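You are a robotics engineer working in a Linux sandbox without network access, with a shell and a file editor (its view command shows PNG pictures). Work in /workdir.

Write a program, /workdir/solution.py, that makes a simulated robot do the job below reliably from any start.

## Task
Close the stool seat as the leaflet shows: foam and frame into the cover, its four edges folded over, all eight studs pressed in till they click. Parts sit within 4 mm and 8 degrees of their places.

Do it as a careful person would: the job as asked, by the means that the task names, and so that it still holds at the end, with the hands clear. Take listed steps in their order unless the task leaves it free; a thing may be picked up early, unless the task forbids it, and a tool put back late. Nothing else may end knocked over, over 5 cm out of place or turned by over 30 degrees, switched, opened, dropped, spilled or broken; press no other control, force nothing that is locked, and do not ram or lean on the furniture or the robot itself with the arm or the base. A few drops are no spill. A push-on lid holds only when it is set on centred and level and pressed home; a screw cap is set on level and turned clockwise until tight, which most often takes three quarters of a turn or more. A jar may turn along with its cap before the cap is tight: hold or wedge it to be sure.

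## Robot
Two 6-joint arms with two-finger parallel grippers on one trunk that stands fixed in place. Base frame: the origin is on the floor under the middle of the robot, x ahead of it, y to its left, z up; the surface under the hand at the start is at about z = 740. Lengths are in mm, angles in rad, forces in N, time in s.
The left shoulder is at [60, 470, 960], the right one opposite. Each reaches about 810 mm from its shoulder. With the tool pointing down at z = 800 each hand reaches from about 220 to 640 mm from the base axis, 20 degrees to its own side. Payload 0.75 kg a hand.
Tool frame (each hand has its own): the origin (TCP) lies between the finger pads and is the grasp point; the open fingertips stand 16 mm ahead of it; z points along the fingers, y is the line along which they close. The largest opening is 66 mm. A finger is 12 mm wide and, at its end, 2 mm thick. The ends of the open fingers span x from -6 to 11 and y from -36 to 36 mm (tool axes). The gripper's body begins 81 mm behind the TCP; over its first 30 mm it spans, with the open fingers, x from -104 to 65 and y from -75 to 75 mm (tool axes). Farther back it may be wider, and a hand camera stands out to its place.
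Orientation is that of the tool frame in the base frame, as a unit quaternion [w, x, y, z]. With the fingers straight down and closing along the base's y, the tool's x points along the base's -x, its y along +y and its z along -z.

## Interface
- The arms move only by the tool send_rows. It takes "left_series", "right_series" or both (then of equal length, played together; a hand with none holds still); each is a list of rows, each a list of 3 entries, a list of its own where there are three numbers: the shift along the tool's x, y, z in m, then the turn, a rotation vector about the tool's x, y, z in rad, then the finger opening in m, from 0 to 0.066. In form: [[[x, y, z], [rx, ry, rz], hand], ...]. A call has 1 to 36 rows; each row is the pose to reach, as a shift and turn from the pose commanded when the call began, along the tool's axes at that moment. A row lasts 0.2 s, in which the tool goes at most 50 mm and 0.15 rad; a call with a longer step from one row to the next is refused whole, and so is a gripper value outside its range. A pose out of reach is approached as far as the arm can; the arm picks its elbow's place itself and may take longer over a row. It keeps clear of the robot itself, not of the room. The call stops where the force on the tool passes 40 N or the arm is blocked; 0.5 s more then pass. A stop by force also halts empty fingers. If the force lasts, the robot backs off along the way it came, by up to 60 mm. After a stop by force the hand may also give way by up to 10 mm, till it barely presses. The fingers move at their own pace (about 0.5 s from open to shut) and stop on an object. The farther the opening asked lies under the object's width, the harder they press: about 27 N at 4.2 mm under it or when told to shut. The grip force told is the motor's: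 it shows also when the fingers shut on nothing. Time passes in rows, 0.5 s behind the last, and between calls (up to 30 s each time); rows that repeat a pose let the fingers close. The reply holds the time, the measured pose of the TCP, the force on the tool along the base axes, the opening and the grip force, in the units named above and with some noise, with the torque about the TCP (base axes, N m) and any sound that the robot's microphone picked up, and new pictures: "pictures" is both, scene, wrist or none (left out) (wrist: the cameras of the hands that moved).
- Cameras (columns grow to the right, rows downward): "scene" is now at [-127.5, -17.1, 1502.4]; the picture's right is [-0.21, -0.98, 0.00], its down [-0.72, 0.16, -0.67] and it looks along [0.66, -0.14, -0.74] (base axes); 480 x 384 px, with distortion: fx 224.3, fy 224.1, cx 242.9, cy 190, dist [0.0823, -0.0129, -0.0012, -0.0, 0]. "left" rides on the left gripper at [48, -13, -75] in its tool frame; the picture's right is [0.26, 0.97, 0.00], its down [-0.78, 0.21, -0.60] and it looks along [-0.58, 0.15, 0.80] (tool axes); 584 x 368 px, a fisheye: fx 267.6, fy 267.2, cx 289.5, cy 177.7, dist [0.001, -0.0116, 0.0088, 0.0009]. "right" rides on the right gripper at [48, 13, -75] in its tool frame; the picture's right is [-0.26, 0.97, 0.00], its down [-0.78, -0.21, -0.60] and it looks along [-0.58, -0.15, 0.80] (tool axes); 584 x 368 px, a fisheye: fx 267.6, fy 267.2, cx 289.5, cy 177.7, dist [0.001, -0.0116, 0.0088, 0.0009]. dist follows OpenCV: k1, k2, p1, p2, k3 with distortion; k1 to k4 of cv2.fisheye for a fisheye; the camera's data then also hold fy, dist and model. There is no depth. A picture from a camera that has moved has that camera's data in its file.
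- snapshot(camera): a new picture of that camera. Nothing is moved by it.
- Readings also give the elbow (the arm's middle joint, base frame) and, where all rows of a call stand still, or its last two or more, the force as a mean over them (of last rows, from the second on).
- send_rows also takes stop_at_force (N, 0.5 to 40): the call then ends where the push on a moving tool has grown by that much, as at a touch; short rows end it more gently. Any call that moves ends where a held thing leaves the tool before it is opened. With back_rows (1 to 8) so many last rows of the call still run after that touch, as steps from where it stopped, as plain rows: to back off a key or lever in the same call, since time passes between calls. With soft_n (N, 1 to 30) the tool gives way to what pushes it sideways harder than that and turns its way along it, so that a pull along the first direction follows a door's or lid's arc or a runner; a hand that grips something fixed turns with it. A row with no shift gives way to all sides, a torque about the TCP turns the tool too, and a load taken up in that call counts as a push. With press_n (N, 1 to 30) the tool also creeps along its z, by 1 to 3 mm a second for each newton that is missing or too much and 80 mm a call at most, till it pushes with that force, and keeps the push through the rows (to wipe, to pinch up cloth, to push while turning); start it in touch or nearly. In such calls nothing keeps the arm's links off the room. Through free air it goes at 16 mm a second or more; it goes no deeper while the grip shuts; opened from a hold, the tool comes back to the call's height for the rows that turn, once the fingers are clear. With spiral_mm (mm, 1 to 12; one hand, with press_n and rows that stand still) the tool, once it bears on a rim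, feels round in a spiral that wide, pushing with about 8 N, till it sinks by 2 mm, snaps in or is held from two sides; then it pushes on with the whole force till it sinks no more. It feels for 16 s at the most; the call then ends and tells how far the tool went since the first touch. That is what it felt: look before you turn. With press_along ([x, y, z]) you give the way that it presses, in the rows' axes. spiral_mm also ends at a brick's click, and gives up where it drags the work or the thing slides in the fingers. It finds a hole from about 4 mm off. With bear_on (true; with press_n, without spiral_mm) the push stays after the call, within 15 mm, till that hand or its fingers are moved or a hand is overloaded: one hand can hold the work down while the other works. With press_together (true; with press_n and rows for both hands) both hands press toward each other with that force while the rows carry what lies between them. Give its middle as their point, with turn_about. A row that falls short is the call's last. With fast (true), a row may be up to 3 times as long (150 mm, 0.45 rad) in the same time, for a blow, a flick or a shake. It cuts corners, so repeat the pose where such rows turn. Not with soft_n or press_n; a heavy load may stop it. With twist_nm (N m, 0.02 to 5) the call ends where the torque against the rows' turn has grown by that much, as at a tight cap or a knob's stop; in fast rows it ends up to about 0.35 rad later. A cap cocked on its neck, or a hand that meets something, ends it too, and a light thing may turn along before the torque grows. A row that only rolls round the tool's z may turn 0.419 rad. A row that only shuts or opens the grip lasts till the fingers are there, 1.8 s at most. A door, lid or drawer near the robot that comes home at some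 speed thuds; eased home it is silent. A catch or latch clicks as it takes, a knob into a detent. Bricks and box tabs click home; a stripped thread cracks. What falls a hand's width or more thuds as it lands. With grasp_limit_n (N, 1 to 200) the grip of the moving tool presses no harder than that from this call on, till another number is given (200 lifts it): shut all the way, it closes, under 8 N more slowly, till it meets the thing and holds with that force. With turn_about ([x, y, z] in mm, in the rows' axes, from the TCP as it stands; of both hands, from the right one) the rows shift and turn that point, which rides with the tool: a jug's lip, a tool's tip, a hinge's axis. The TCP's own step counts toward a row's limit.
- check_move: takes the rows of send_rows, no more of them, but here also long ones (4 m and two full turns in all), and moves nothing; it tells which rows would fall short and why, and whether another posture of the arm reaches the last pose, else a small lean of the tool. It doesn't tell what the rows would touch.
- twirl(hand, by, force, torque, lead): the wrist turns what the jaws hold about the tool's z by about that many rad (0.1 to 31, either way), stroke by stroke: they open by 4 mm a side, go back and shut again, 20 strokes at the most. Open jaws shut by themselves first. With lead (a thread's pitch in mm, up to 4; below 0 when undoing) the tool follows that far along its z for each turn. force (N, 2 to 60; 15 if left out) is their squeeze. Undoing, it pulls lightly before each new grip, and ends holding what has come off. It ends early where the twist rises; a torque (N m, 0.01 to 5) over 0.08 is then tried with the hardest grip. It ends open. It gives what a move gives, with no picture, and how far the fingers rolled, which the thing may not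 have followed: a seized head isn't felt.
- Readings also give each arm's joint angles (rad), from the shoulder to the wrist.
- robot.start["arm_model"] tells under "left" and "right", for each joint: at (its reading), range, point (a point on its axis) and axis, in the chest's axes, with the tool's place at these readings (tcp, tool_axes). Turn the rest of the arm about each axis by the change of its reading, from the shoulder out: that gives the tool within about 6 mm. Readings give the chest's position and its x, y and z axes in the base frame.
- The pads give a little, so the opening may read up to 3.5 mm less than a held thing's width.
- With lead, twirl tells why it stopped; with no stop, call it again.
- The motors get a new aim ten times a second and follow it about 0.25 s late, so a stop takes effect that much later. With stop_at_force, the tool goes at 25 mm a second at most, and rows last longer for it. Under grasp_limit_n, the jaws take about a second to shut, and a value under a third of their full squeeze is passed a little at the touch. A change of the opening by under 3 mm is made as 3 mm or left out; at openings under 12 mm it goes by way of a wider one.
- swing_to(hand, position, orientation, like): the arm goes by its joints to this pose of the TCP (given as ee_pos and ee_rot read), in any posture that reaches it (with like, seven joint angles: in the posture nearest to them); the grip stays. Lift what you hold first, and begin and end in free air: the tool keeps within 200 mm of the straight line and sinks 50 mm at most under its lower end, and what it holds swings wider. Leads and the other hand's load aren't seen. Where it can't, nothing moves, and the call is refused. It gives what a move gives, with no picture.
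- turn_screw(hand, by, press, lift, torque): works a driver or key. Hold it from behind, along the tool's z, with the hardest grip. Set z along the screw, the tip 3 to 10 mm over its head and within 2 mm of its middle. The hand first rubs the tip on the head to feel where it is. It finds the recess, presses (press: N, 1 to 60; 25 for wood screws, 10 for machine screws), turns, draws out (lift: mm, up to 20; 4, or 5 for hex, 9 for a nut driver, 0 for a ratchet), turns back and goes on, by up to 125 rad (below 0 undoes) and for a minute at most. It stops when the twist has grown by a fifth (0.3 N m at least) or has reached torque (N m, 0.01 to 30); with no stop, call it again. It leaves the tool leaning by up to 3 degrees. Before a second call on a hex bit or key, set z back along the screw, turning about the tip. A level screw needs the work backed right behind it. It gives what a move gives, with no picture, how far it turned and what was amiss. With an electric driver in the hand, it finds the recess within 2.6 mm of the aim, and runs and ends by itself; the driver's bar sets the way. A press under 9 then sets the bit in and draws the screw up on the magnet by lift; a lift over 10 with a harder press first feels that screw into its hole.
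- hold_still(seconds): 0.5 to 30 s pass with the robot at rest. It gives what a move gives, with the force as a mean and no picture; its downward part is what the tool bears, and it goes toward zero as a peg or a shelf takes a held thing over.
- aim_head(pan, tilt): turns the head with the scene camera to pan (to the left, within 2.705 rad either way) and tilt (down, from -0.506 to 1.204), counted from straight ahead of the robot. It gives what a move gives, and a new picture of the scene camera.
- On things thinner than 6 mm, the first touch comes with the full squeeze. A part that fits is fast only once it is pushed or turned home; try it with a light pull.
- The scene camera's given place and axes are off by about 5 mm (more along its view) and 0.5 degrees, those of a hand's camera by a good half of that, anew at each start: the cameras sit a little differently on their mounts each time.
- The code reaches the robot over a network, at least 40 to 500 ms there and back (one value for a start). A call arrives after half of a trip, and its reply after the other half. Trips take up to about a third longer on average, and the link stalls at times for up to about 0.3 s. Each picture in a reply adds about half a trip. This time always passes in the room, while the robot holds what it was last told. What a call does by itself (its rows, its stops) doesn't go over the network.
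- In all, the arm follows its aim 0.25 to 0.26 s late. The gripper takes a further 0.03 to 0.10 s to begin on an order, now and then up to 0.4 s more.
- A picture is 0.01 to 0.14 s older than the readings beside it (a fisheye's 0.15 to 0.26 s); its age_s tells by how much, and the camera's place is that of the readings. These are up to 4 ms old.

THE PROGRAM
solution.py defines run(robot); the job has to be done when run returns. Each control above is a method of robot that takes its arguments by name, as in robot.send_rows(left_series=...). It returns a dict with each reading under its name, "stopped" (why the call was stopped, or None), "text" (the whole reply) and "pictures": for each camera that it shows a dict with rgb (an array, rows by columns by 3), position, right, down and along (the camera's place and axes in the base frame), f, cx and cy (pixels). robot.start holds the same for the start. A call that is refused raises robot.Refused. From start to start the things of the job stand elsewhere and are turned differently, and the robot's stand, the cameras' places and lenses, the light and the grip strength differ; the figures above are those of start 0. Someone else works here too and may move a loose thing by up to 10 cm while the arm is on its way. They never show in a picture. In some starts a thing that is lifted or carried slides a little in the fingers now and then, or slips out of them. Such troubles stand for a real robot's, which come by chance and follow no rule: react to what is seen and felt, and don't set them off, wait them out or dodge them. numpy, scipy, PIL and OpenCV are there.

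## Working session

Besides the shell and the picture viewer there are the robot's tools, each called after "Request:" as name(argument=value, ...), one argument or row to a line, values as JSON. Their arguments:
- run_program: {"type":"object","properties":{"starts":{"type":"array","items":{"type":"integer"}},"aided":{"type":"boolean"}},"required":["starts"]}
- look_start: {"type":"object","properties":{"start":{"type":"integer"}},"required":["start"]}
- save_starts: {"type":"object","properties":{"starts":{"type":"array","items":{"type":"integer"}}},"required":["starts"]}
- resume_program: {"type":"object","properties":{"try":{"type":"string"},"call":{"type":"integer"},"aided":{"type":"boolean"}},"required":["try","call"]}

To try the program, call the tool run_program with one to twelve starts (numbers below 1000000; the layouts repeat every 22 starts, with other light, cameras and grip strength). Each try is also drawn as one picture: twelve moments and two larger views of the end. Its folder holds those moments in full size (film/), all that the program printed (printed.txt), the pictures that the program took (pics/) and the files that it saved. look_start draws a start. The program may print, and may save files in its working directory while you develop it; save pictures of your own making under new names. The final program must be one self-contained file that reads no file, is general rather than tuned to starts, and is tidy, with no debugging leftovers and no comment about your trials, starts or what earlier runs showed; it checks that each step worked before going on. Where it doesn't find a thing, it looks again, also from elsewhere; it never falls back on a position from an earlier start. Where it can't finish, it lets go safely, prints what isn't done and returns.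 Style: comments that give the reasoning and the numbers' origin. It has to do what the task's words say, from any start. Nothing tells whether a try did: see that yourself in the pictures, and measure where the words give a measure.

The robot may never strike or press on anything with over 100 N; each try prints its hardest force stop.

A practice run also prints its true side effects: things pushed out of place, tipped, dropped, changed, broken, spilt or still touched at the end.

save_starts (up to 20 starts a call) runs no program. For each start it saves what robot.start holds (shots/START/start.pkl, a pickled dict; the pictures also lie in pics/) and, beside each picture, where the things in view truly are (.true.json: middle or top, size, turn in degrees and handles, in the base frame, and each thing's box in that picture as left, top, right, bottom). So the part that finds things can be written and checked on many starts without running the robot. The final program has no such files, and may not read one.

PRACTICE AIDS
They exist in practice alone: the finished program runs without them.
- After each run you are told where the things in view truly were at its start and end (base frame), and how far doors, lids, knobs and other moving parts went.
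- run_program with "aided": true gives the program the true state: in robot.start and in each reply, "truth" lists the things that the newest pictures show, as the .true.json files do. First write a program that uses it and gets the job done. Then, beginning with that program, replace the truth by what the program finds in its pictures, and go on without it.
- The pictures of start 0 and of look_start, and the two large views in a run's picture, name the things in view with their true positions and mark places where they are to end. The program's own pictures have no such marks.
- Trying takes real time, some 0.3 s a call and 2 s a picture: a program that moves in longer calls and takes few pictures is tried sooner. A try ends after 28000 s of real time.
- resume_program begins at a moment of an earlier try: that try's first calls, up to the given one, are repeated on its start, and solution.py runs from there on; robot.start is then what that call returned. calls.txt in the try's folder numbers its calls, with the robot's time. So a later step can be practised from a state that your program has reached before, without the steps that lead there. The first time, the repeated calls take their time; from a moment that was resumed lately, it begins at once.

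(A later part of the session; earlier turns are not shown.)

```bash
cd /workdir; cat src/70_parts.py src/90_job.py
```

```text
# ---------------------------------------------------------------- foam, frame and edges

# The cover's working places, midway between the arms. At the far one a finger has room
# between its front edge and the base plate; at the near one each arm reaches all of it.
FAR, NEAR = np.array([406.0, 0, TABLE]), np.array([367.0, 0, TABLE])
# What the cover is drawn by as it fills: its wall, the foam's holes, the frame's window.
# Each has the height of the fingertips, then the reach from the middle and the
# fingers' gap towards a short side and towards a long one.
HANDLES = [(34, (138, 66), (123, 66)), (26, (57, 20), (22, 66)), (52, (81, 66), (71, 66))]
GRIP_GAPS = {"foam": 48, "frame": 66}
# The fingertips' way round a hinge (outward, up): in under the edge, over the top, down onto it.
FOLD = [(47, 1), (41, 9), (33, 20), (24, 28), (13, 32), (-3, 32), (-15, 27), (-22, 20), (-25, 15)]


def best(options, lack):
    """The rest of the option whose first entry, its cost, is lowest."""
    option = min(options, key=lambda option: option[0], default=[np.inf])
    if option[0] == np.inf:
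        raise Trouble(lack)
    return option[1:]


def part_grips(name):
    """Costs and tool poses, in the part's axes, for taking it."""
    if name == "foam":      # by the bridge between its two holes, half way down
        for k, lean in itertools.product((1, 3), range(10, 41, 6)):
            R = tool_axes(0, lean * DEG)
            yield ((lean - 22) / 25) ** 2, quarter(k) * pinned(R, TIP, [0.3 * lean, 0, 21])
    else:                   # by the middle of a rail, with the tips above the cover's wall
        for k, way, lean in itertools.product(range(4), (1, -1), (0, 15, -15)):
            middle = (SIZES["frame"][k % 2] + WINDOW[k % 2]) / 2
            R = tool_axes(way * 90 * DEG, lean * DEG)
            yield abs(lean) / 20 + (k % 2 == 0), quarter(k) * pinned(R, TIP, [middle, 0, 8])


def seat(cover, name, half_turns):
    return cover * Pose(p=SEATS[name] * UP) * quarter(2 * half_turns)


class Upholsterer(Cell):
    """Puts foam and frame into the cover and folds its edges."""

    # ------------------------------------------------------------ moving the cover

    def room_toward(self, goal):
        """The shift (cover's axes) that slides the cover nearest to a place without its meeting a thing.

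        Falling short in x counts threefold, since that decides what the arms can reach.
        A stud is pushed along only where the cover would else stay far off."""
        cover, wall = self.resting("cover"), rectangle(HINGE, 15, 1, 0).points
        margins = np.where(np.abs(wall[:, 1]) < 45, 45, 8)      # room for the fingers at the short edges
        wall = cover(wall)
        aboard = [stud for stud in self.studs if stud.pose.p[2] > TABLE + RIM - 5]
        skipped = ("cover", "table", "trunk", *aboard, *self.arms.values(), *(a.holds for a in self.arms.values()))
        firm, loose = (self.obstacles(without=skipped + more) for more in (("studs",), ()))

        def meets(obstacles, shift):
            corner = shift * ([1, 0, 0] if shift[0] < -20 else [0, 1, 0])       # as draw_cover goes
            spare = [obstacles.gaps(np.c_[wall + s, margins]).min()
                     for s in (0, corner / 2, corner, (corner + shift) / 2, shift)]
            return min(spare) < min(0, spare[0] - 2)

        way, options = (goal - cover.p) * [1, 1, 0], []
        way[0] = max(way[0], PLATE + 15 - wall[:, 0].min())
        for x, y in grid(np.linspace(1, 0, 7) * way[0], np.r_[way[1] + np.arange(-40, 41, 10), np.linspace(0, way[1], 6)]):
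            shift = np.array([x, y, 0])
            if not meets(firm, shift):
                options.append((np.abs(way - shift) @ [3, 1, 0] + 60 * meets(loose, shift), shift))
        return best(options, "the cover is hemmed in")[0] @ cover.R

    def draw_cover(self, goal):
        """Slides the cover to a place, by two fingertips against one of its inner sides after another."""
        height, *sides = HANDLES[len(self.inside)]
        for _ in range(5):
            x, y, _ = self.room_toward(goal)
            if abs(x) < 15 and abs(y) < 9:
                return
            k = 1 + 2 * (y < 0) if abs(x) < 15 or y * self.things["cover"].R[0, 1] < -20 else 2 * (x < 0)
            (inner, gap), way = sides[k % 2], abs((x, y)[k % 2])
            side, options = self.things["cover"] * quarter(k), []
            for arm in (a for a in self.arms.values() if not a.holds):
                obstacles, balls = self.obstacles(arm, (self.other(arm),)), hand_balls(arm.hand, gap)[20:]
                for lean, roll in itertools.product(range(-10, 36, 5), (0, np.pi)):
                    # A finger reaches 5 beyond its tip's middle, and widens at 20 degrees.
                    out = inner - 5 - 13 * np.tan(max(20 - lean, 0) * DEG)
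                    hook = pinned(tool_axes(0, lean * DEG) @ rot_z(roll), TIP, [out, 0, height])
                    tools = [side * (hook + shift) for shift in ([-12, 0, 60], [-12, 0, 0], [way, 0, 0])]
                    options.append((self.cost(arm, tools, balls, obstacles) + abs(lean - 20) / 30, arm, hook))
            arm, hook = best(options, "no arm can slide the cover")
            self.park(self.other(arm))
            arm.grip(gap)
            self.travel(arm, side * (hook + [-12, 0, 60]))
            self.confirm(arm, "cover")
            side = self.things["cover"] * quarter(k)
            arm.reach(side * (hook + [-12, 0, 25]), 8)
            arm.go(side * (hook + [-12, 0, 0]), pace=5)
            # Fingertips 66 mm apart can also turn it square, by some 0.15 degrees a millimetre.
            turn = np.clip(90 * DEG - self.things["cover"].yaw, -way * gap / 26000, way * gap / 26000)
            side *= level(way, 0, turn, 0)
            arm.drive(side * hook, 5)
            self.things["cover"] = side * quarter(-k)
            arm.go(side * (hook + [-10, 0, 2]), side * (hook + [-10, 0, 60]), pace=8, free=False)
            self.park(arm)
            self.locate("cover")

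    # ------------------------------------------------------------ foam and frame

    def seat_cost(self, arm, name, grip, cover):
        """The cost of laying a part into a cover with this grip, and the half turn that goes with it."""
        obstacles = self.obstacles(arm, ("cover", name, self.other(arm)))
        balls = hand_balls(arm.hand, GRIP_GAPS[name])
        return min((self.cost(arm, [seat(cover, name, k) * grip + z * UP for z in (0, 100)], balls, obstacles), k)
                   for k in (0, 1))

    def plan_part(self, name, cover):
        part, options = self.things[name], []
        for arm in self.arms.values():
            obstacles, balls = self.obstacles(arm, (name, self.other(arm))), hand_balls(arm.hand, GRIP_GAPS[name])
            for cost, grip in part_grips(name):
                tools = [part * grip, (part * grip).back(70), part * grip + 100 * UP]
                cost += min(self.cost(arm, tools, balls, obstacles, 10, 3),
                            self.cost(arm, tools, balls, obstacles, 5, -4) + 10)    # the open edges give way
                if cost < np.inf:
                    options.append((cost + self.seat_cost(arm, name, grip, cover)[0], arm, grip))
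        return best(options, "no grip takes the %s into the cover" % name)

    def take_part(self, name):
        try:
            arm, grip = self.plan_part(name, self.things["cover"])
        except Trouble:
            arm, grip = self.plan_part(name, Pose(self.things["cover"].R, FAR))
        self.park(self.other(arm))
        arm.grip(GRIP_GAPS[name])
        self.travel(arm, (self.things[name] * grip).back(70))
        self.confirm(arm, name)
        arm.reach((self.things[name] * grip).back(32))
        self.confirm(arm, name, 6)
        tool = self.things[name] * grip
        arm.reach(tool.back(22), 6)
        arm.go(tool, pace=6)
        low, high = (10, 32) if name == "foam" else (45, 58)    # the bridge gives, the rail does not
        if not low < arm.grip(0) < high:
            raise Trouble("the fingers missed the %s" % name)
        arm.carry(name, self.things[name])
        self.handled.add(name)
        arm.go(tool + 3 * UP, tool + (self.way_out(name) + 3 * UP), pace=5, free=False)
        arm.go(arm.pose + 105 * UP, pace=12)
        return arm

    def way_out(self, name):
        """The shift that frees a part from under the cover's edges and the base plate, which would catch it."""
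        if self.aloft(name):
            return np.zeros(3)
        part, cover = self.things[name], self.things["cover"]
        apart = (~cover)(part.p)[:2] / HINGE
        away = cover.R[:, np.abs(apart).argmax()] * np.sign(apart[np.abs(apart).argmax()]) * [1, 1, 0]
        rim = part(rectangle(SIZES[name], 0, 1, 0).points)
        for distance in range(0, 80, 5):        # the open edges stand out by 40 mm
            shift = distance * away
            shift[0] = max(shift[0], PLATE + 18 - rim[:, 0].min())
            if (np.abs((~cover)(rim + shift)[:, :2]) - HINGE).max(1).min() > 48:
                break
        return shift

    def watch(self, watcher, name):
        """Brings the free hand to where it sees most of the cover and of the part over it, steeply."""
        middle, eye = self.things["cover"](60 * UP), self.map.seat(watcher.hand).p
        points = [self.pose(n)(self.outline(n).points[::3] + UP) for n in ("cover", name)]
        hiding = self.obstacles(watcher, ("cover", name))
        options = [(-np.prod([self.in_view(watcher, tool, p, hiding).mean() for p in points])
                    * unit(tool(eye) - middle)[2] ** 2, tool)
                   for tool in self.views(watcher, middle, (280, 420), 900, (-10, 30), 50)]
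        watcher.grip(66)
        self.travel(watcher, *best(options, "no place to watch from"))

    def see_load(self, arm, watcher, span):
        """Sees the cover and the held part in one picture, so that the arms' errors drop out."""
        pic = watcher.look()
        if not self.sight(pic, "cover", span):
            raise Trouble("the cover is not where it was")
        if arm.holds == "frame":
            fit = self.fit(pic, "frame", self.pose("frame"), (span, span), range(-6, 7, 3), 1.5)
            if not fit:
                raise Trouble("the frame does not show in the hand")
        else:
            # White on white, only the foam's holes and its near side show. That will
            # do, since it can slide and tip between the fingers but not move across them.
            foam, outline = arm.pose * arm.gripped, self.outline("foam")
            near = (((~foam)(pic.camera.p) - outline.points) * outline.darker).sum(1) > 0
            shown = ~self.obstacles(watcher, ("foam",)).hide(pic.camera.p, foam(outline.points + UP))
            fit = Fit(pic, grey_for(pic, "foam"), outline.only(shown & (near | (outline.part == INSIDE))), foam,
                      (10, 6, 4, 2, 2), [1.5, 3, 3], [3, 0.4, 0.4], warp=squashed, play=[0.03])
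        arm.held = ~arm.pose * fit.pose
        return fit

    def put_in(self, name):
        if name not in self.handled:
            self.locate(name, "cover")
            if not self.inside:
                self.draw_cover(FAR)
        elif not self.holder(name):
            self.sight(self.seek(name), "cover", 30)
            if self.seated(name):       # it has fallen right into its place
                return self.leave_in(name)
        arm = self.holder(name) or self.take_part(name)
        watcher = self.other(arm)
        if self.seat_cost(arm, name, ~arm.held, self.things["cover"])[0] == np.inf:
            self.draw_cover(FAR)
        cost, half_turns = self.seat_cost(arm, name, ~arm.held, self.things["cover"])
        if cost == np.inf:
            raise Trouble("the cover is out of the %s arm's reach" % arm.hand)

        def over(height):
            """The tool's pose with the part's underside that high in the cover's axes."""
            return seat(self.things["cover"], name, half_turns) * ~arm.held + (height - SEATS[name]) * UP

        self.park(watcher)
        self.travel(arm, over(104))
        self.watch(watcher, name)
        self.see_load(arm, watcher, 30)
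        for height in (78, RIM + 8, RIM + 8, RIM + 8):      # over the open edges, then just over the wall
            arm.reach(over(height), 6, point=arm.held.p, within=1, degrees=0.6)
            self.see_load(arm, watcher, 8)
            if height == RIM + 8 and (over(height) * arm.held).apart(self.pose(name), 120) < 2:
                break
        arm.go(over(SEATS[name] - 2), pace=4, free=False)
        self.see_load(arm, watcher, 8)
        if not self.seated(name):
            raise Trouble("the %s has not gone right into the cover" % name)
        self.park(watcher)
        arm.grip(48 if name == "foam" else 60)
        self.leave_in(name)
        arm.go(arm.pose.back(60), pace=8, free=False)
        self.park(arm)

    def seated(self, name):
        """A frame that rests on the wall is at least 5 mm high on that side; the foam would be 45."""
        pose = ~self.things["cover"] * self.pose(name)
        return (np.abs(pose.p[:2]).max() < 5 and pose.tilt < 3 * DEG and abs(wrap(pose.yaw, np.pi)) < 4 * DEG
                and pose.p[2] < SEATS[name] + (3 if name == "frame" else 8))

    def leave_in(self, name):
        del self.things[name]
        self.inside.append(name)

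    # ------------------------------------------------------------ the edges

    def eyelet(self, k):
        return self.things["cover"] * Pose(p=HOLES[k] + (SEAT_TOP + 0.2) * UP)

    def fit_eyelet(self, pic, k):
        """The fit of the brass ring round hole k, which shows only where the edge is down.

        In the shade its outer rim is the clear one, in the glare its inner one."""
        ring, blue = self.eyelet(k), grey_for(pic, "eyelet")
        # Levelled off, so that the black hole within a shining ring makes no edge.
        blue = np.maximum(blue, 0.45 * np.percentile(sample(blue, pic.project(ring(1.5 * EYELET.points))), 70))
        reaches = np.maximum(np.array([4, 2.5, 0, 0]) * pic.scale(ring.p), 2)
        for grey, rim in (blue, EYELET), (pic.rgb[..., 0], EYELET_HOLE):
            for x, y in np.vstack([[0, 0], 6 * RING[::2]]):
                fit = Fit(pic, grey, rim, ring + [x, y, 0], reaches, [3, 3, 0.7], 0.01)
                # The frame's own hole, 1.3 mm smaller, would pass for a ring with much glare.
                if fit.count >= 16 and fit.share > 0.75 and fit.x[6] < 0.8 * pic.scale(ring.p):
                    return fit

    def inspect(self, arm, k):
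        """Looks at the cover from above, and tells whether edge k is down."""
        points = self.things["cover"](self.outline("cover").points[::3] + UP)
        rings = np.vstack([self.eyelet(j)(2 * EYELET.points[::10] + UP) for j in EDGE_HOLES[k]])
        hiding = self.obstacles(arm, ("cover", "studs"))
        options = [(awkward(arm.joints(tool)) / 20 - sum(self.in_view(arm, tool, p, hiding).mean() for p in (points, rings)), tool)
                   for tool in self.views(arm, self.things["cover"](60 * UP), (250, 320), 400, (-20, 10))]
        arm.grip(66)
        self.travel(arm, *best(options, "no place to look at the cover from"))
        pic = arm.look()
        for _ in range(2):      # as the edge is thought to lie, else the other way
            fit = self.sight(pic, "cover", 30)
            if fit:
                break
            self.folded ^= {k}
        else:
            raise Trouble("the cover is not where it was")
        down = (k in self.folded and fit.good[fit.part == k].sum() > max(20, 0.5 * fit.seen[fit.part == k].sum())
                or any(self.fit_eyelet(pic, j) for j in EDGE_HOLES[k]))
        self.folded = self.folded - {k} | ({k} if down else set())
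        fit = Fit(pic, grey_for(pic, "cover"), self.outline("cover", Pose(p=SEATS["frame"] * UP)), self.things["cover"],
                  (4, 3, 2, 2), 4, 0.7, warp=frame_shifted, play=[2, 2, DEG])
        self.frame_seat = level(*fit.x[7:], SEATS["frame"])
        return down

    def plan_fold(self, k):
        hinge = self.things["cover"] * quarter(k) * Pose(p=(HINGE[k % 2], 0, RIM))
        options = []
        for arm in (a for a in self.arms.values() if not a.holds):
            around = [self.obstacles(arm, (self.other(arm), *skip)) for skip in ((), ("cover",))]
            balls = hand_balls(arm.hand, 0)
            # The leans keep the finger's tapering side about upright against the edge.
            # They come down 18 mm outside it, or 11 where there is no more room.
            for (lean, roll), aside, along, wide in itertools.product(
                    ((20, 0), (12, 180), (5, 180), (0, 180)), range(-40, 41, 10), (0, 40, -40, 70, -70), (57, 50)):
                R = rot(aside * DEG * OUT) @ tool_axes(np.pi, lean * DEG) @ rot_z(roll * DEG)
                hooks = [pinned(R, TIP, [out, along, up]) for out, up in [(wide, 55), (wide, 35), (wide, 0)] + FOLD]
                tools = [hinge * hooks[i] for i in (0, 2, -1)]
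                cost = self.cost(arm, tools, balls, around[1], 6, 3)
                if cost < np.inf and self.cost(arm, tools, balls[20:], around[0], 5) < np.inf:
                    cost += abs(aside) / 30 + abs(along) / 100 + (20 - lean) / 50 + (57 - wide) / 4
                    options.append((cost, arm, hooks))
        return best(options, "an edge is out of reach")

    def fold(self, k):
        """Lifts edge k over with the shut fingers and lays it onto the frame."""
        self.draw_cover(FAR if k == 1 else NEAR)
        arm, hooks = self.plan_fold(k)
        self.park(self.other(arm))
        if self.inspect(arm, k):
            return
        hinge = self.things["cover"] * quarter(k) * Pose(p=(HINGE[k % 2], 0, RIM))
        # Where an edge has not stayed down, the fingers follow it farther in and down.
        tools = [hinge * hook for hook in hooks[:-1] + [hooks[-1] + self.foldings[k] * np.array([-3, 0, -2])]]
        self.foldings[k] += 1
        arm.grip(0)
        self.travel(arm, tools[0])
        arm.reach(tools[1], 8)
        arm.go(tools[2], pace=6)
        arm.go(*tools[3:-2], pace=5, free=False)
        arm.go(*tools[-2:], pace=2, free=False)
        self.folded.add(k)
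        arm.go(tools[-1] + 45 * UP, pace=10, free=False)
        if not self.inspect(arm, k):
            raise Trouble("the edge has not stayed down")

    def smooth(self, arm, k):
        """Presses edge k down again in its middle: a pin that is drawn back can take it along."""
        spot = self.things["cover"](HOLES[list(EDGE_HOLES[k])].mean(0) + SEAT_TOP * UP)
        obstacles, balls = self.obstacles(arm), hand_balls(arm.hand, 0)
        tools = [pinned(tool_axes(bearing(spot - shoulder(arm.hand)), lean * DEG), TIP, spot) for lean in range(0, 41, 10)]
        tool, = best([(self.cost(arm, [tool + 5 * UP, tool + 50 * UP], balls, obstacles, 5, 0), tool) for tool in tools],
                     "an edge is out of reach")
        arm.grip(0)
        self.travel(arm, tool + 50 * UP)
        arm.go(tool + 12 * UP, pace=6)
        arm.go(tool + -3 * UP, pace=3, free=False)
        arm.go(tool + 50 * UP, pace=10, free=False)
        if not self.inspect(arm, k):
            self.fold(k)
# ---------------------------------------------------------------- the job

class Job(Studder):
    def attempt(self, what, step, *arguments, tries=4):
        """Does a step; after a trouble it gets clear, looks round and tries again."""
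        for left in reversed(range(tries)):
            try:
                return step(*arguments)
            except (Trouble, self.robot.Refused) as trouble:
                print("%s: %s" % (what, trouble))
                if not left:
                    raise Trouble(what) from trouble
                self.recover()

    def get_clear(self):
        """Lets go of all but a load, and takes both hands up and aside."""
        for arm in sorted(self.arms.values(), key=lambda arm: arm.width):
            for step in (self.draw_back, self.park):
                try:
                    step(arm)
                except (Trouble, self.robot.Refused) as trouble:
                    print("getting clear: %s" % trouble)

    def draw_back(self, arm):
        if not arm.holds and arm.gap == 0 and arm.width > 8:
            arm.grip(min(arm.width + 16, 66))
        if arm.pose.p[2] < TABLE + 130:
            arm.go(arm.pose + 60 * UP, pace=8, free=False)
        arm.resync()

    def put_back(self, arm):
        """Sets a load down on free table; a part as near as may be to where it was taken."""
        if arm.holds == "stud":
            self.lay_down(arm)
        elif arm.holds:
            name, obstacles, options = arm.holds, self.obstacles(arm, ("table",)), []
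            for x, y, k in grid(range(340, 501, 40), range(-480, 481, 40), range(4)):
                place = level(x, y, self.things[name].yaw + k * 90 * DEG)
                tool = place * ~arm.held
                options.append((self.cost(arm, [tool, tool + 100 * UP], arm.balls(), obstacles)
                                + place.apart(self.things[name], 100) / 20, tool))
            tool, = best(options, "no place to put the %s down" % name)
            self.travel(arm, tool + 100 * UP)
            arm.go(tool + 15 * UP)
            arm.go(tool, pace=4, free=False)
            self.things[name] = self.pose(name)
            arm.grip(GRIP_GAPS[name])
            arm.go(tool.back(60), pace=8, free=False)

    def give_up(self):
        self.get_clear()
        for arm in self.arms.values():
            try:
                self.put_back(arm)
            except (Trouble, self.robot.Refused) as trouble:
                print("setting the %s down: %s" % (arm.holds, trouble))
        self.get_clear()

    def recover(self):
        self.get_clear()
        try:
            self.locate(*(name for name in PARTS if name in self.things and name not in self.handled))
        except Trouble as trouble:
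            print("looking round: %s" % trouble)

    def set_studs(self):
        while len(self.filled) < len(HOLES):
            self.attempt("setting a stud", self.set_stud, tries=12)
        self.studs = []

    def press_studs(self):
        """One that has not snapped is pressed again at once, or its neighbours would lever out.

        Which one has popped out cannot be heard, so after a pop all are pressed in turn."""
        presses = [0] * len(HOLES)
        while self.fastened() < len(HOLES) or 0 in presses:
            k = min(range(len(HOLES)), key=lambda k: presses[k] + 0.5 if k in self.clicked else presses[k] // 2)
            if presses[k] > 7:
                raise Trouble("pressing all studs home")
            presses[k] += 1
            self.attempt("pressing a stud", self.press_home, k)

    def press_home(self, k):
        self.set_studs()        # one may have been found missing
        self.draw_cover(NEAR)
        self.press_stud(k)

    def run(self):
        self.attempt("looking round", self.survey)
        for name in "foam", "frame":
            self.attempt("putting the %s in" % name, self.put_in, name, tries=6)
        for k in 1, 3, 0, 2:        # the long edges first, as on the leaflet
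            self.attempt("folding an edge", self.fold, k)
        self.set_studs()
        self.press_studs()
        self.park()


def run(robot):
    job = Job(robot)
    try:
        job.run()
    except Trouble as trouble:
        job.give_up()
        print("Not done: %s, and all after it." % trouble)
```

```bash
cd /workdir; cat src/80_setting.py
```

```text
# ---------------------------------------------------------------- the studs

STUD_GAP = 36                   # 8 mm to spare on either side of a head
LEANS = range(-35, 56, 5)       # beyond these, the gripper's body or its camera meets the table
# Held at these leans a stud goes in with the camera seeing both its pin and the eyelet.
SETTING_LEANS = 15 * DEG, 58 * DEG
RAISED = 5.0                    # how much higher a stud stands while the frame is held up beside it
# Where the pin is tried (along the view, aside): its cone finds the hole from 1.8 mm off, and
# the picture tells distance worst. Glare makes the dark stud look smaller, so 1 mm too far off.
MISSES = ((1, 0), (-0.8, 0), (2.8, 0), (1, 1.8), (1, -1.8))


def setting_lean(held):
    """The lean at which the tool has the stud it holds upright."""
    return np.arctan2(-held.R[0, 2], -held.R[2, 2])


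def settable(held):
    return abs(held.R[1, 2]) < 0.2 and SETTING_LEANS[0] - 0.01 < setting_lean(held) < SETTING_LEANS[1]


def stand_off(tool):
    """From where a hand looks at a stud before it goes for it."""
    return tool.back(40) + 25 * UP


def stud_grips(stud):
    """Costs and tool poses for taking a stud, cheapest first.

    It is taken by the sides of its head. One that lies awkwardly can also be taken
    askew, or end to end (28 mm), but only to be laid down again."""
    axis, grips = stud.R[:, 2], []
    lying = abs(axis[2]) < 0.9
    skews = [0, 15, -15, 30, -30] + [90, 78, -78] * bool(abs(axis[2]) < 0.2) if lying else range(0, 180, 10)
    for skew, way, lean, up in itertools.product(skews, (0, np.pi), LEANS, (1.2, 3.5)):
        middle = stud.p - 7 * axis * (lying and abs(skew) > 45)
        tool = pinned(tool_axes(bearing(axis) * lying + way + skew * DEG, lean * DEG), PINCH, middle + up * UP)
        held = ~tool * stud
        if settable(held):
            cost = ((setting_lean(held) / DEG - 30) / 20) ** 2
        else:       # it has to be laid down and taken anew, so its head should come off the table
            cost = 8 + abs(lean - 25) / 60 + (min(abs(skew), 35) / 5 if lying
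                                              else max(abs(setting_lean(held)) / DEG - 130, 0) / 4)
        grips.append((cost + up / 4, tool))
    return sorted(grips, key=lambda grip: grip[0])


class Studder(Upholsterer):
    """Sets the studs into their holes and presses them home."""

    # ------------------------------------------------------------ taking a stud

    def view_cost(self, arm, tool, stud, obstacles):
        """How badly the hand's camera would show a stud: partly hidden, or merging with another."""
        eye = tool(self.map.seat(arm.hand).p)
        points = stud.pose.p + 12 * np.c_[RING, np.zeros(12)]
        merging = any(off_ray(other.pose.p, eye, stud.pose.p) < 21 for other in self.studs if other is not stud)
        return 8 * obstacles.hide(eye, points).mean() + 3 * merging

    def plan_stud(self, stud):
        """The best cost, arm and tool pose for taking a stud. Grips that have failed count as worse."""
        choice = np.inf, None, None
        for arm in self.arms.values():
            if np.linalg.norm(stud.pose.p - shoulder(arm.hand)) > 830:
                continue
            around, balls = self.obstacles(arm, (stud, self.other(arm))), hand_balls(arm.hand, STUD_GAP)
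            for cost, tool in stud_grips(stud.pose):
                if cost >= choice[0]:
                    break
                cost += self.cost(arm, [tool, tool.back(25), stand_off(tool)], balls, around, 8, 0)
                if cost < choice[0]:
                    cost += self.view_cost(arm, stand_off(tool), stud, around)
                    cost += 2 * sum(max(1 - tool.apart(old, 40) / 45, 0) for old in self.tried)
                if cost < choice[0]:
                    choice = cost, arm, tool
        return choice

    def make_room(self, stud):
        """Draws the seat off a stud that lies too close to it for any grip."""
        cover = self.things["cover"]
        for y in (0, 60, -60, 130, -130, 200, -200):
            self.things["cover"] = goal = level(PLATE + HINGE[1] + 30, y, 90 * DEG)
            arm = self.plan_stud(stud)[1]
            self.things["cover"] = cover
            if arm and np.linalg.norm(self.room_toward(goal.p)) > 15:
                return self.draw_cover(goal.p)

    def choose_stud(self):
        """The plain ones come first, which clears the way to the others; those that have failed last."""
        self.studs = [stud for stud in self.studs if stud.sure or self.failures(stud) < 2]
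        if not self.studs:
            self.sweep(1, 14)
        if not self.studs:
            raise Trouble("no loose stud is to be seen")
        return min(self.studs, key=lambda s: (self.failures(s), not s.sure, self.plan_stud(s)[0] // 3, s.pose.p[0]))

    def see_stud(self, arm, stud, within):
        """Takes a stud's pose from a new picture. It may have been moved, or have been a shadow."""
        seen = [s for s in self.note_studs(arm.look(), 240) if s.sure]
        again = min(seen, key=lambda s: np.linalg.norm(s.pose.p - stud.pose.p), default=None)
        if again is None or np.linalg.norm(again.pose.p - stud.pose.p) > within:
            self.studs = [s for s in self.studs if s is not stud]
            raise Trouble("a stud is not where it was")
        return again

    def study(self, stud):
        """Looks at a stud from near, from one side after another, until its pin has shown."""
        arm, sides = self.arms["left" if stud.pose.p[1] > 0 else "right"], []
        for _ in range(3):
            hiding, seat, options = self.obstacles(arm, (stud,)), self.map.seat(arm.hand), []
            for tool in self.views(arm, stud.pose.p, (150, 200), 500, (10, 50), 20):
                side = unit(tool(seat.p) - stud.pose.p)
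                options.append((abs(side[2] - 0.7) + max([side @ s for s in sides], default=0)
                                + self.view_cost(arm, tool, stud, hiding) / 2, tool, side))
            tool, side = best(options, "no place to look at a stud from")
            sides.append(side)
            arm.grip(66)
            self.travel(arm, tool)
            stud = self.see_stud(arm, stud, 20)
            if stud.pin >= 8 or stud.pose.tilt > 170 * DEG and len(sides) > 1:
                break
        return stud

    def take_stud(self):
        stud = self.choose_stud()
        self.sought.append(stud.pose.p)
        known = stud.pin >= 8 or stud.sure and stud.pose.tilt < 30 * DEG
        if not known or self.failures(stud) > 1 or self.plan_stud(stud)[0] == np.inf:
            stud = self.study(stud)
        for _ in range(2):
            if self.plan_stud(stud)[0] == np.inf:
                self.make_room(stud)
            arm, tool = best([self.plan_stud(stud)], "no grip takes a stud")
            self.tried.append(tool)
            self.make_way(arm, tool)
            arm.grip(STUD_GAP)
            self.travel(arm, stand_off(tool))
            before, stud = stud.pose, self.see_stud(arm, stud, 20)
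            if stud.pose.R[:, 2] @ before.R[:, 2] > np.cos(12 * DEG):
                break
        # Seen from the hand that is to take it, its neighbours are known to a millimetre too.
        shift = stud.pose.p - before.p
        balls, around = hand_balls(arm.hand, STUD_GAP), self.obstacles(arm, (stud,))
        if self.cost(arm, [tool + shift], balls, around, 5, -1.5) == np.inf:
            raise Trouble("a stud is harder to get at than it seemed")
        arm.reach((tool + shift).back(25), 8, within=3)
        stud = self.see_stud(arm, stud, 6)
        tool += stud.pose.p - before.p
        arm.go(tool.back(8), pace=4)
        arm.settle(tool, 1, PINCH)
        if not 16 < arm.grip(0) < (21.5 if settable(~tool * stud.pose) else 30):
            raise Trouble("the fingers missed a stud's head")
        self.studs.remove(stud)
        self.tried.pop()
        self.sought.pop()
        arm.carry("stud", stud.pose)
        arm.go(tool + 25 * UP, tool.back(30) + 60 * UP, pace=10)
        return arm

    def see_held(self, arm):
        """Finds the stud in the fingers, which let it turn and slide but not move across them.

        Against the dark base plate it hardly shows; then what was seen before holds.
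        Gives the picture, with the stud masked, and whether it showed."""
        pic = arm.look(2)
        tool, lean, fits = arm.pose, setting_lean(arm.held), []
        for turn in 0, 15, -15, 30, -30:
            # The stud's own axes are laid so that its y is the line along which the fingers close.
            guess = Pose(rot_y(np.pi + lean + turn * DEG), arm.held.p * [1, 0, 1])
            fits.append(fit_stud(pic, tool * guess, [2, 1.5, 2], [2, 8, 0.01], 3))
            if fits[-1].share > 0.9 and fits[-1].count > 20:
                break
        fit = max(fits, key=lambda fit: fit.score)
        if fit.share > 0.78 and fit.score > 14:     # its distance scatters by 1 mm, so that is averaged unless it has slid
            before = tool(arm.held.p)
            share = 0.5 * (off_ray(before, pic.camera.p, fit.pose.p) < 0.8)
            arm.held = ~tool * (fit.pose + share * (before - fit.pose.p))
        arm.mask(pic, 4)
        for shape in STUD_HEAD, STUD_PIN:
            uv = np.round(pic.project((tool * arm.held)(shape))).astype(np.int32)
            cv2.fillConvexPoly(pic.free, cv2.convexHull(uv), 0)
            cv2.polylines(pic.free, [cv2.convexHull(uv)], True, 0, 5)
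        return pic, fit.score > 10

    def lay_down(self, arm):
        """Lays a stud on free table, with its head towards the arm, from where it can be taken well."""
        options = []
        around = [self.obstacles(arm, (self.other(arm), *skip)) for skip in ((), ("table",))]
        balls, lean_held = hand_balls(arm.hand, STUD_GAP), setting_lean(arm.held) / DEG
        # The lean that leaves it most nearly on its side.
        lean = min(LEANS, key=lambda lean: abs(abs(wrap(lean_held - lean, 360)) - 85) + abs(lean) / 10)
        for place in grid(range(320, 521, 40), -SIDE[arm.hand] * np.arange(220, 390, 40), [TABLE + 12.5]):
            room = around[1].gaps(np.r_[place, 0][None])[0]
            for azimuth in np.arange(12) * 30 * DEG if room > 40 else ():
                tool = pinned(tool_axes(azimuth, lean * DEG), arm.held.p, place)
                axis = (tool * arm.held).R[:, 2]
                again = pinned(tool_axes(bearing(axis), LEANS[0] * DEG), PINCH, place - UP)
                options.append((self.cost(arm, [tool, tool + 70 * UP, again, stand_off(again)], balls, around[0], 8, 0)
                                + 40 / room, tool))
        tool, = best(options, "no place to lay a stud down")
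        self.travel(arm, tool + 50 * UP)
        arm.reach(tool + 12 * UP, 8)
        arm.go(tool, pace=3, free=False)
        stud = Stud(arm.pose * arm.held, False)
        self.studs.append(stud)
        arm.grip(STUD_GAP)
        arm.go(tool.back(25) + 10 * UP, tool.back(50) + 40 * UP, pace=8)
        return stud

    # ------------------------------------------------------------ setting it

    def plan_setting(self, arm):
        """A free hole, and the tool's azimuth there.

        First come those on the arm's own side, and of them those by the base plate, which leaves
        least choice. A hole that has given trouble is left for later, and then tried from another side."""
        obstacles, balls, options = self.obstacles(arm, (self.other(arm),)), hand_balls(arm.hand, STUD_GAP), []
        for k, turn in itertools.product(set(range(8)) - self.filled, range(-90, 91, 10)):
            place = self.eyelet(k).p - self.depth(arm) * UP
            azimuth = bearing(place - shoulder(arm.hand)) + turn * DEG
            tool = pinned(self.upright(arm, azimuth), arm.held(PIN_TIP), place)
            options.append((self.cost(arm, [tool, tool + 60 * UP], balls, obstacles, 8, -1)
                            + abs(turn) / 100 + place[1] * SIDE[arm.hand] / 30 + place[0] / 60
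                            + self.settings[k] * self.random.uniform(2, 4), k, azimuth))
        return best(options, "no free hole is within the %s arm's reach" % arm.hand)

    def depth(self, arm):
        """How far the pin can go in before the fingertips or the head come down on the cover."""
        fingers = moved_balls(hand_balls(arm.hand, STUD_GAP)[:20], ~arm.held)
        return min((fingers[:, 2] - fingers[:, 3]).min() - PIN_TIP[2] - 0.5, 13.5)

    def upright(self, arm, azimuth):
        """The tool's axes with which the stud it holds is upright."""
        R = tool_axes(azimuth, setting_lean(arm.held))
        return rot(np.cross(R @ arm.held.R[:, 2], UP)) @ R

    def see_eyelet(self, arm, k):
        """Where the pin has to go: the frame's hole, as far as the eyelet over it allows."""
        pic, _ = self.see_held(arm)
        fit = self.fit_eyelet(pic, k)
        if not fit:
            self.note_studs(pic, 200)       # one may be in it, or lie on it
            if self.settings[k] > 1:
                self.park(arm)
                self.smooth(self.other(arm), next(j for j in range(4) if k in EDGE_HOLES[j]))
            raise Trouble("an eyelet does not show")
        offset = self.things["cover"].R @ ((self.frame_seat(HOLES[k]) - HOLES[k]) * [1, 1, 0])
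        return fit.pose.p + offset * min(1, 2 / (np.linalg.norm(offset) + 1e-9))

    def lower(self, arm, hole):
        """Creeps the pin's tip down a line through a hole. Tells whether it went in.

        A pin that meets the frame, 4 mm under the eyelet, pushes that into the foam, at about
        1.2 N a millimetre. That shows by steps that come out short, and by the force's rise;
        friction alone accounts for up to 4 mm and 3 N."""
        tip, short, forces = arm.held(PIN_TIP), 0.0, []
        self.dbg = []
        for height in np.r_[6, 4, 2.5, 1, -0.5, -2, np.linspace(-3.5, -self.depth(arm), 6)]:
            now = arm.pose(tip)
            place = np.r_[now[:2] + 0.8 * (hole - now)[:2], np.clip(hole[2] + height, now[2] - 3, now[2] - 0.5)]
            arm.creep(tip, place)
            short += (arm.pose(tip) - place)[2] * (height < -4)
            forces.append(arm.force[2])
            self.dbg.append(np.r_[arm.pose(tip) - hole, short, arm.force[2]])
            if short + 0.7 * (forces[-1] - np.median(forces[:7])) > 7:
                return False
        return np.linalg.norm((arm.pose(tip) - hole)[:2]) < 3

    def set_stud(self):
        if len(self.filled) == len(HOLES):      # the one that was missed has shown up in its hole
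            return
        arm = self.holder("stud") or self.take_stud()
        arm.trials += 1
        if abs(arm.held.R[1, 2]) < 0.2 and not self.see_held(arm)[1] and settable(arm.held) and arm.trials < 4:
            raise Trouble("the stud does not show in the fingers")
        if not settable(arm.held) or arm.trials > 3:
            return self.study(self.lay_down(arm))
        try:
            k, azimuth = self.plan_setting(arm)
        except Trouble:
            self.draw_cover(NEAR)
            k, azimuth = self.plan_setting(arm)
        self.settings[k] += 1

        def over(height):
            """The tool's pose with the pin's tip that high over the eyelet."""
            return pinned(self.upright(arm, azimuth), arm.held(PIN_TIP), eyelet + height * UP)

        eyelet = self.eyelet(k).p
        self.make_way(arm, over(35))
        # From no flatter than this, the bright seat is behind the stud.
        steep = pinned(tool_axes(azimuth, min(setting_lean(arm.held), 32 * DEG)), arm.held(PIN_TIP), eyelet + 35 * UP)
        self.travel(arm, steep if within_range(inverse(arm.hand, steep)) else over(35))
        eyelet = self.see_eyelet(arm, k)
        arm.go(over(30))
        for miss in MISSES:
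            arm.go(over(14), pace=6)
            arm.reach(over(8), 4, within=2.5, point=arm.held(PIN_TIP))
            eyelet = self.see_eyelet(arm, k)
            if self.lower(arm, eyelet + rot_z(azimuth) @ [*miss, 0]):
                break
            arm.go(arm.pose + 18 * UP, pace=4, free=False)
        else:
            raise Trouble("a stud does not go into its hole")
        arm.grip(STUD_GAP)
        self.filled.add(k)
        arm.go(arm.pose.back(12) + 4 * UP, arm.pose.back(25) + 20 * UP, pace=6, free=False)
        self.see_seated(arm, k)

    def see_seated(self, arm, k, raised=0.0):
        """Checks that hole k has its stud, and gives that one's pose. If not, it is to be looked for there."""
        pic = arm.look()
        fit = self.fit_seated(pic, k, raised, 11)       # a press can have shifted the seat
        if not fit:
            self.filled.discard(k)
            self.note_studs(pic)
            missing = Stud(self.socket(k), False)
            if k not in self.filled and not missing.among(self.studs):
                self.studs.append(missing)
            raise Trouble("a stud is not in its hole")
        return fit.pose

    # ------------------------------------------------------------ pressing

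    def plan_press(self, k):
        """The arm that presses stud k with its axes, and how the other one holds the frame meanwhile.

        The foam gives under a press before the stud does. Held beside the stud, the
        frame stays up; once the long rails are fast, the cover holds it."""
        cover, top = self.things["cover"], self.socket(k)(7 * UP)
        presser = self.arms["left" if top[1] > cover.p[1] else "right"]
        holder, sx, sy = self.other(presser), *np.sign(HOLES[k][:2])
        obstacles, balls = self.obstacles(presser, ("studs", holder)), hand_balls(presser.hand, 0)
        if k < 4:
            ways = [tool_axes(cover.yaw + (sx > 0) * np.pi + turn * DEG, lean * DEG)
                    for lean in (35, 42, 49) for turn in (0, 15, -15, 30, -30)]
        else:
            ways = [tool_axes(bearing(top - shoulder(presser.hand)), lean * DEG) for lean in range(0, 41, 10)]
        R, = best([(self.cost(presser, [pinned(R, TIP, top + z * UP) for z in (-3, 35)], balls, obstacles, 5, 0)
                    + 0.2 * i, R) for i, R in enumerate(ways)], "a stud is out of reach")
        if k >= 4:
            return presser, R, None
        obstacles, balls = self.obstacles(holder, ("cover", "studs", presser)), hand_balls(holder.hand, 66)
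        hooks = [pinned(tool_axes((sx < 0) * np.pi, lean * DEG) @ rot_z(np.pi), TIP, [55 * sx, 99 * sy, 55])
                 for lean in (30, 36, 42)]
        hook, = best([(self.cost(holder, [cover * hook + z * UP for z in (-5, 45)], balls, obstacles, 5) + 0.5 * i, hook)
                      for i, hook in enumerate(hooks)], "the frame's rail is out of reach")
        return presser, R, hook

    def clamp(self, arm, hook, k):
        """Shuts the fingers on the frame's rail beside stud k, from the window and from outside.

        The edge cannot bend below level, so the frame is raised a little against it."""
        arm.grip(66)
        self.travel(arm, self.things["cover"] * hook + 45 * UP)
        self.things["cover"] += (self.see_seated(arm, k).p - self.socket(k).p) * [1, 1, 0]
        tool = self.things["cover"] * hook
        arm.reach(tool + 22 * UP, 6, within=2)
        arm.go(tool, pace=4)
        if not 46 < arm.grip(0) < 58:
            raise Trouble("the fingers missed the frame's rail")
        arm.heave(2.5)

    def snaps(self):
        return sum(arm.snaps for arm in self.arms.values())

    def fastened(self):
        return self.snaps() - sum(arm.pops for arm in self.arms.values())

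    def press_stud(self, k):
        """Presses stud k until it is heard to snap, or harder than that takes."""
        presser, R, hook = self.plan_press(k)
        holder = self.other(presser)
        if hook:
            self.park(presser)
            self.clamp(holder, hook, k)
        else:
            self.make_way(presser, self.socket(k))
        presser.grip(0)
        self.travel(presser, pinned(R, TIP, self.socket(k)(42 * UP)))
        stud = self.see_seated(presser, k, RAISED if hook else 0)
        if hook and stud.p[2] < self.socket(k).p[2] + RAISED:       # the frame has only tipped in the fingers
            holder.heave(2)
            stud = self.see_seated(presser, k, RAISED + 2)
        self.things["cover"] += (stud.p - self.socket(k).p) * [1, 1, 0]
        tool, before = pinned(R, TIP, stud(7 * UP)), self.snaps()
        presser.go(tool + 20 * UP, tool + 9 * UP, pace=6)
        presser.settle(tool + 5 * UP)
        presser.go(tool + -3 * UP, pace=4, free=False)
        for _ in range(8):      # they snap at 14 to 19 N
            if self.snaps() > before or presser.force[2] > 24:
                break
            presser.push(-4 * UP)
        if hook and self.snaps() == before:     # with the head down on the level edge, the frame has to come up
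            holder.heave(2)
        if self.snaps() > before:
            self.clicked.add(k)
        presser.go(tool + 22 * UP, tool.back(30) + 40 * UP, pace=8, free=False)
        if hook:
            self.park(presser)
            holder.grip(66)
            holder.go(holder.pose + 45 * UP, pace=8, free=False)
```

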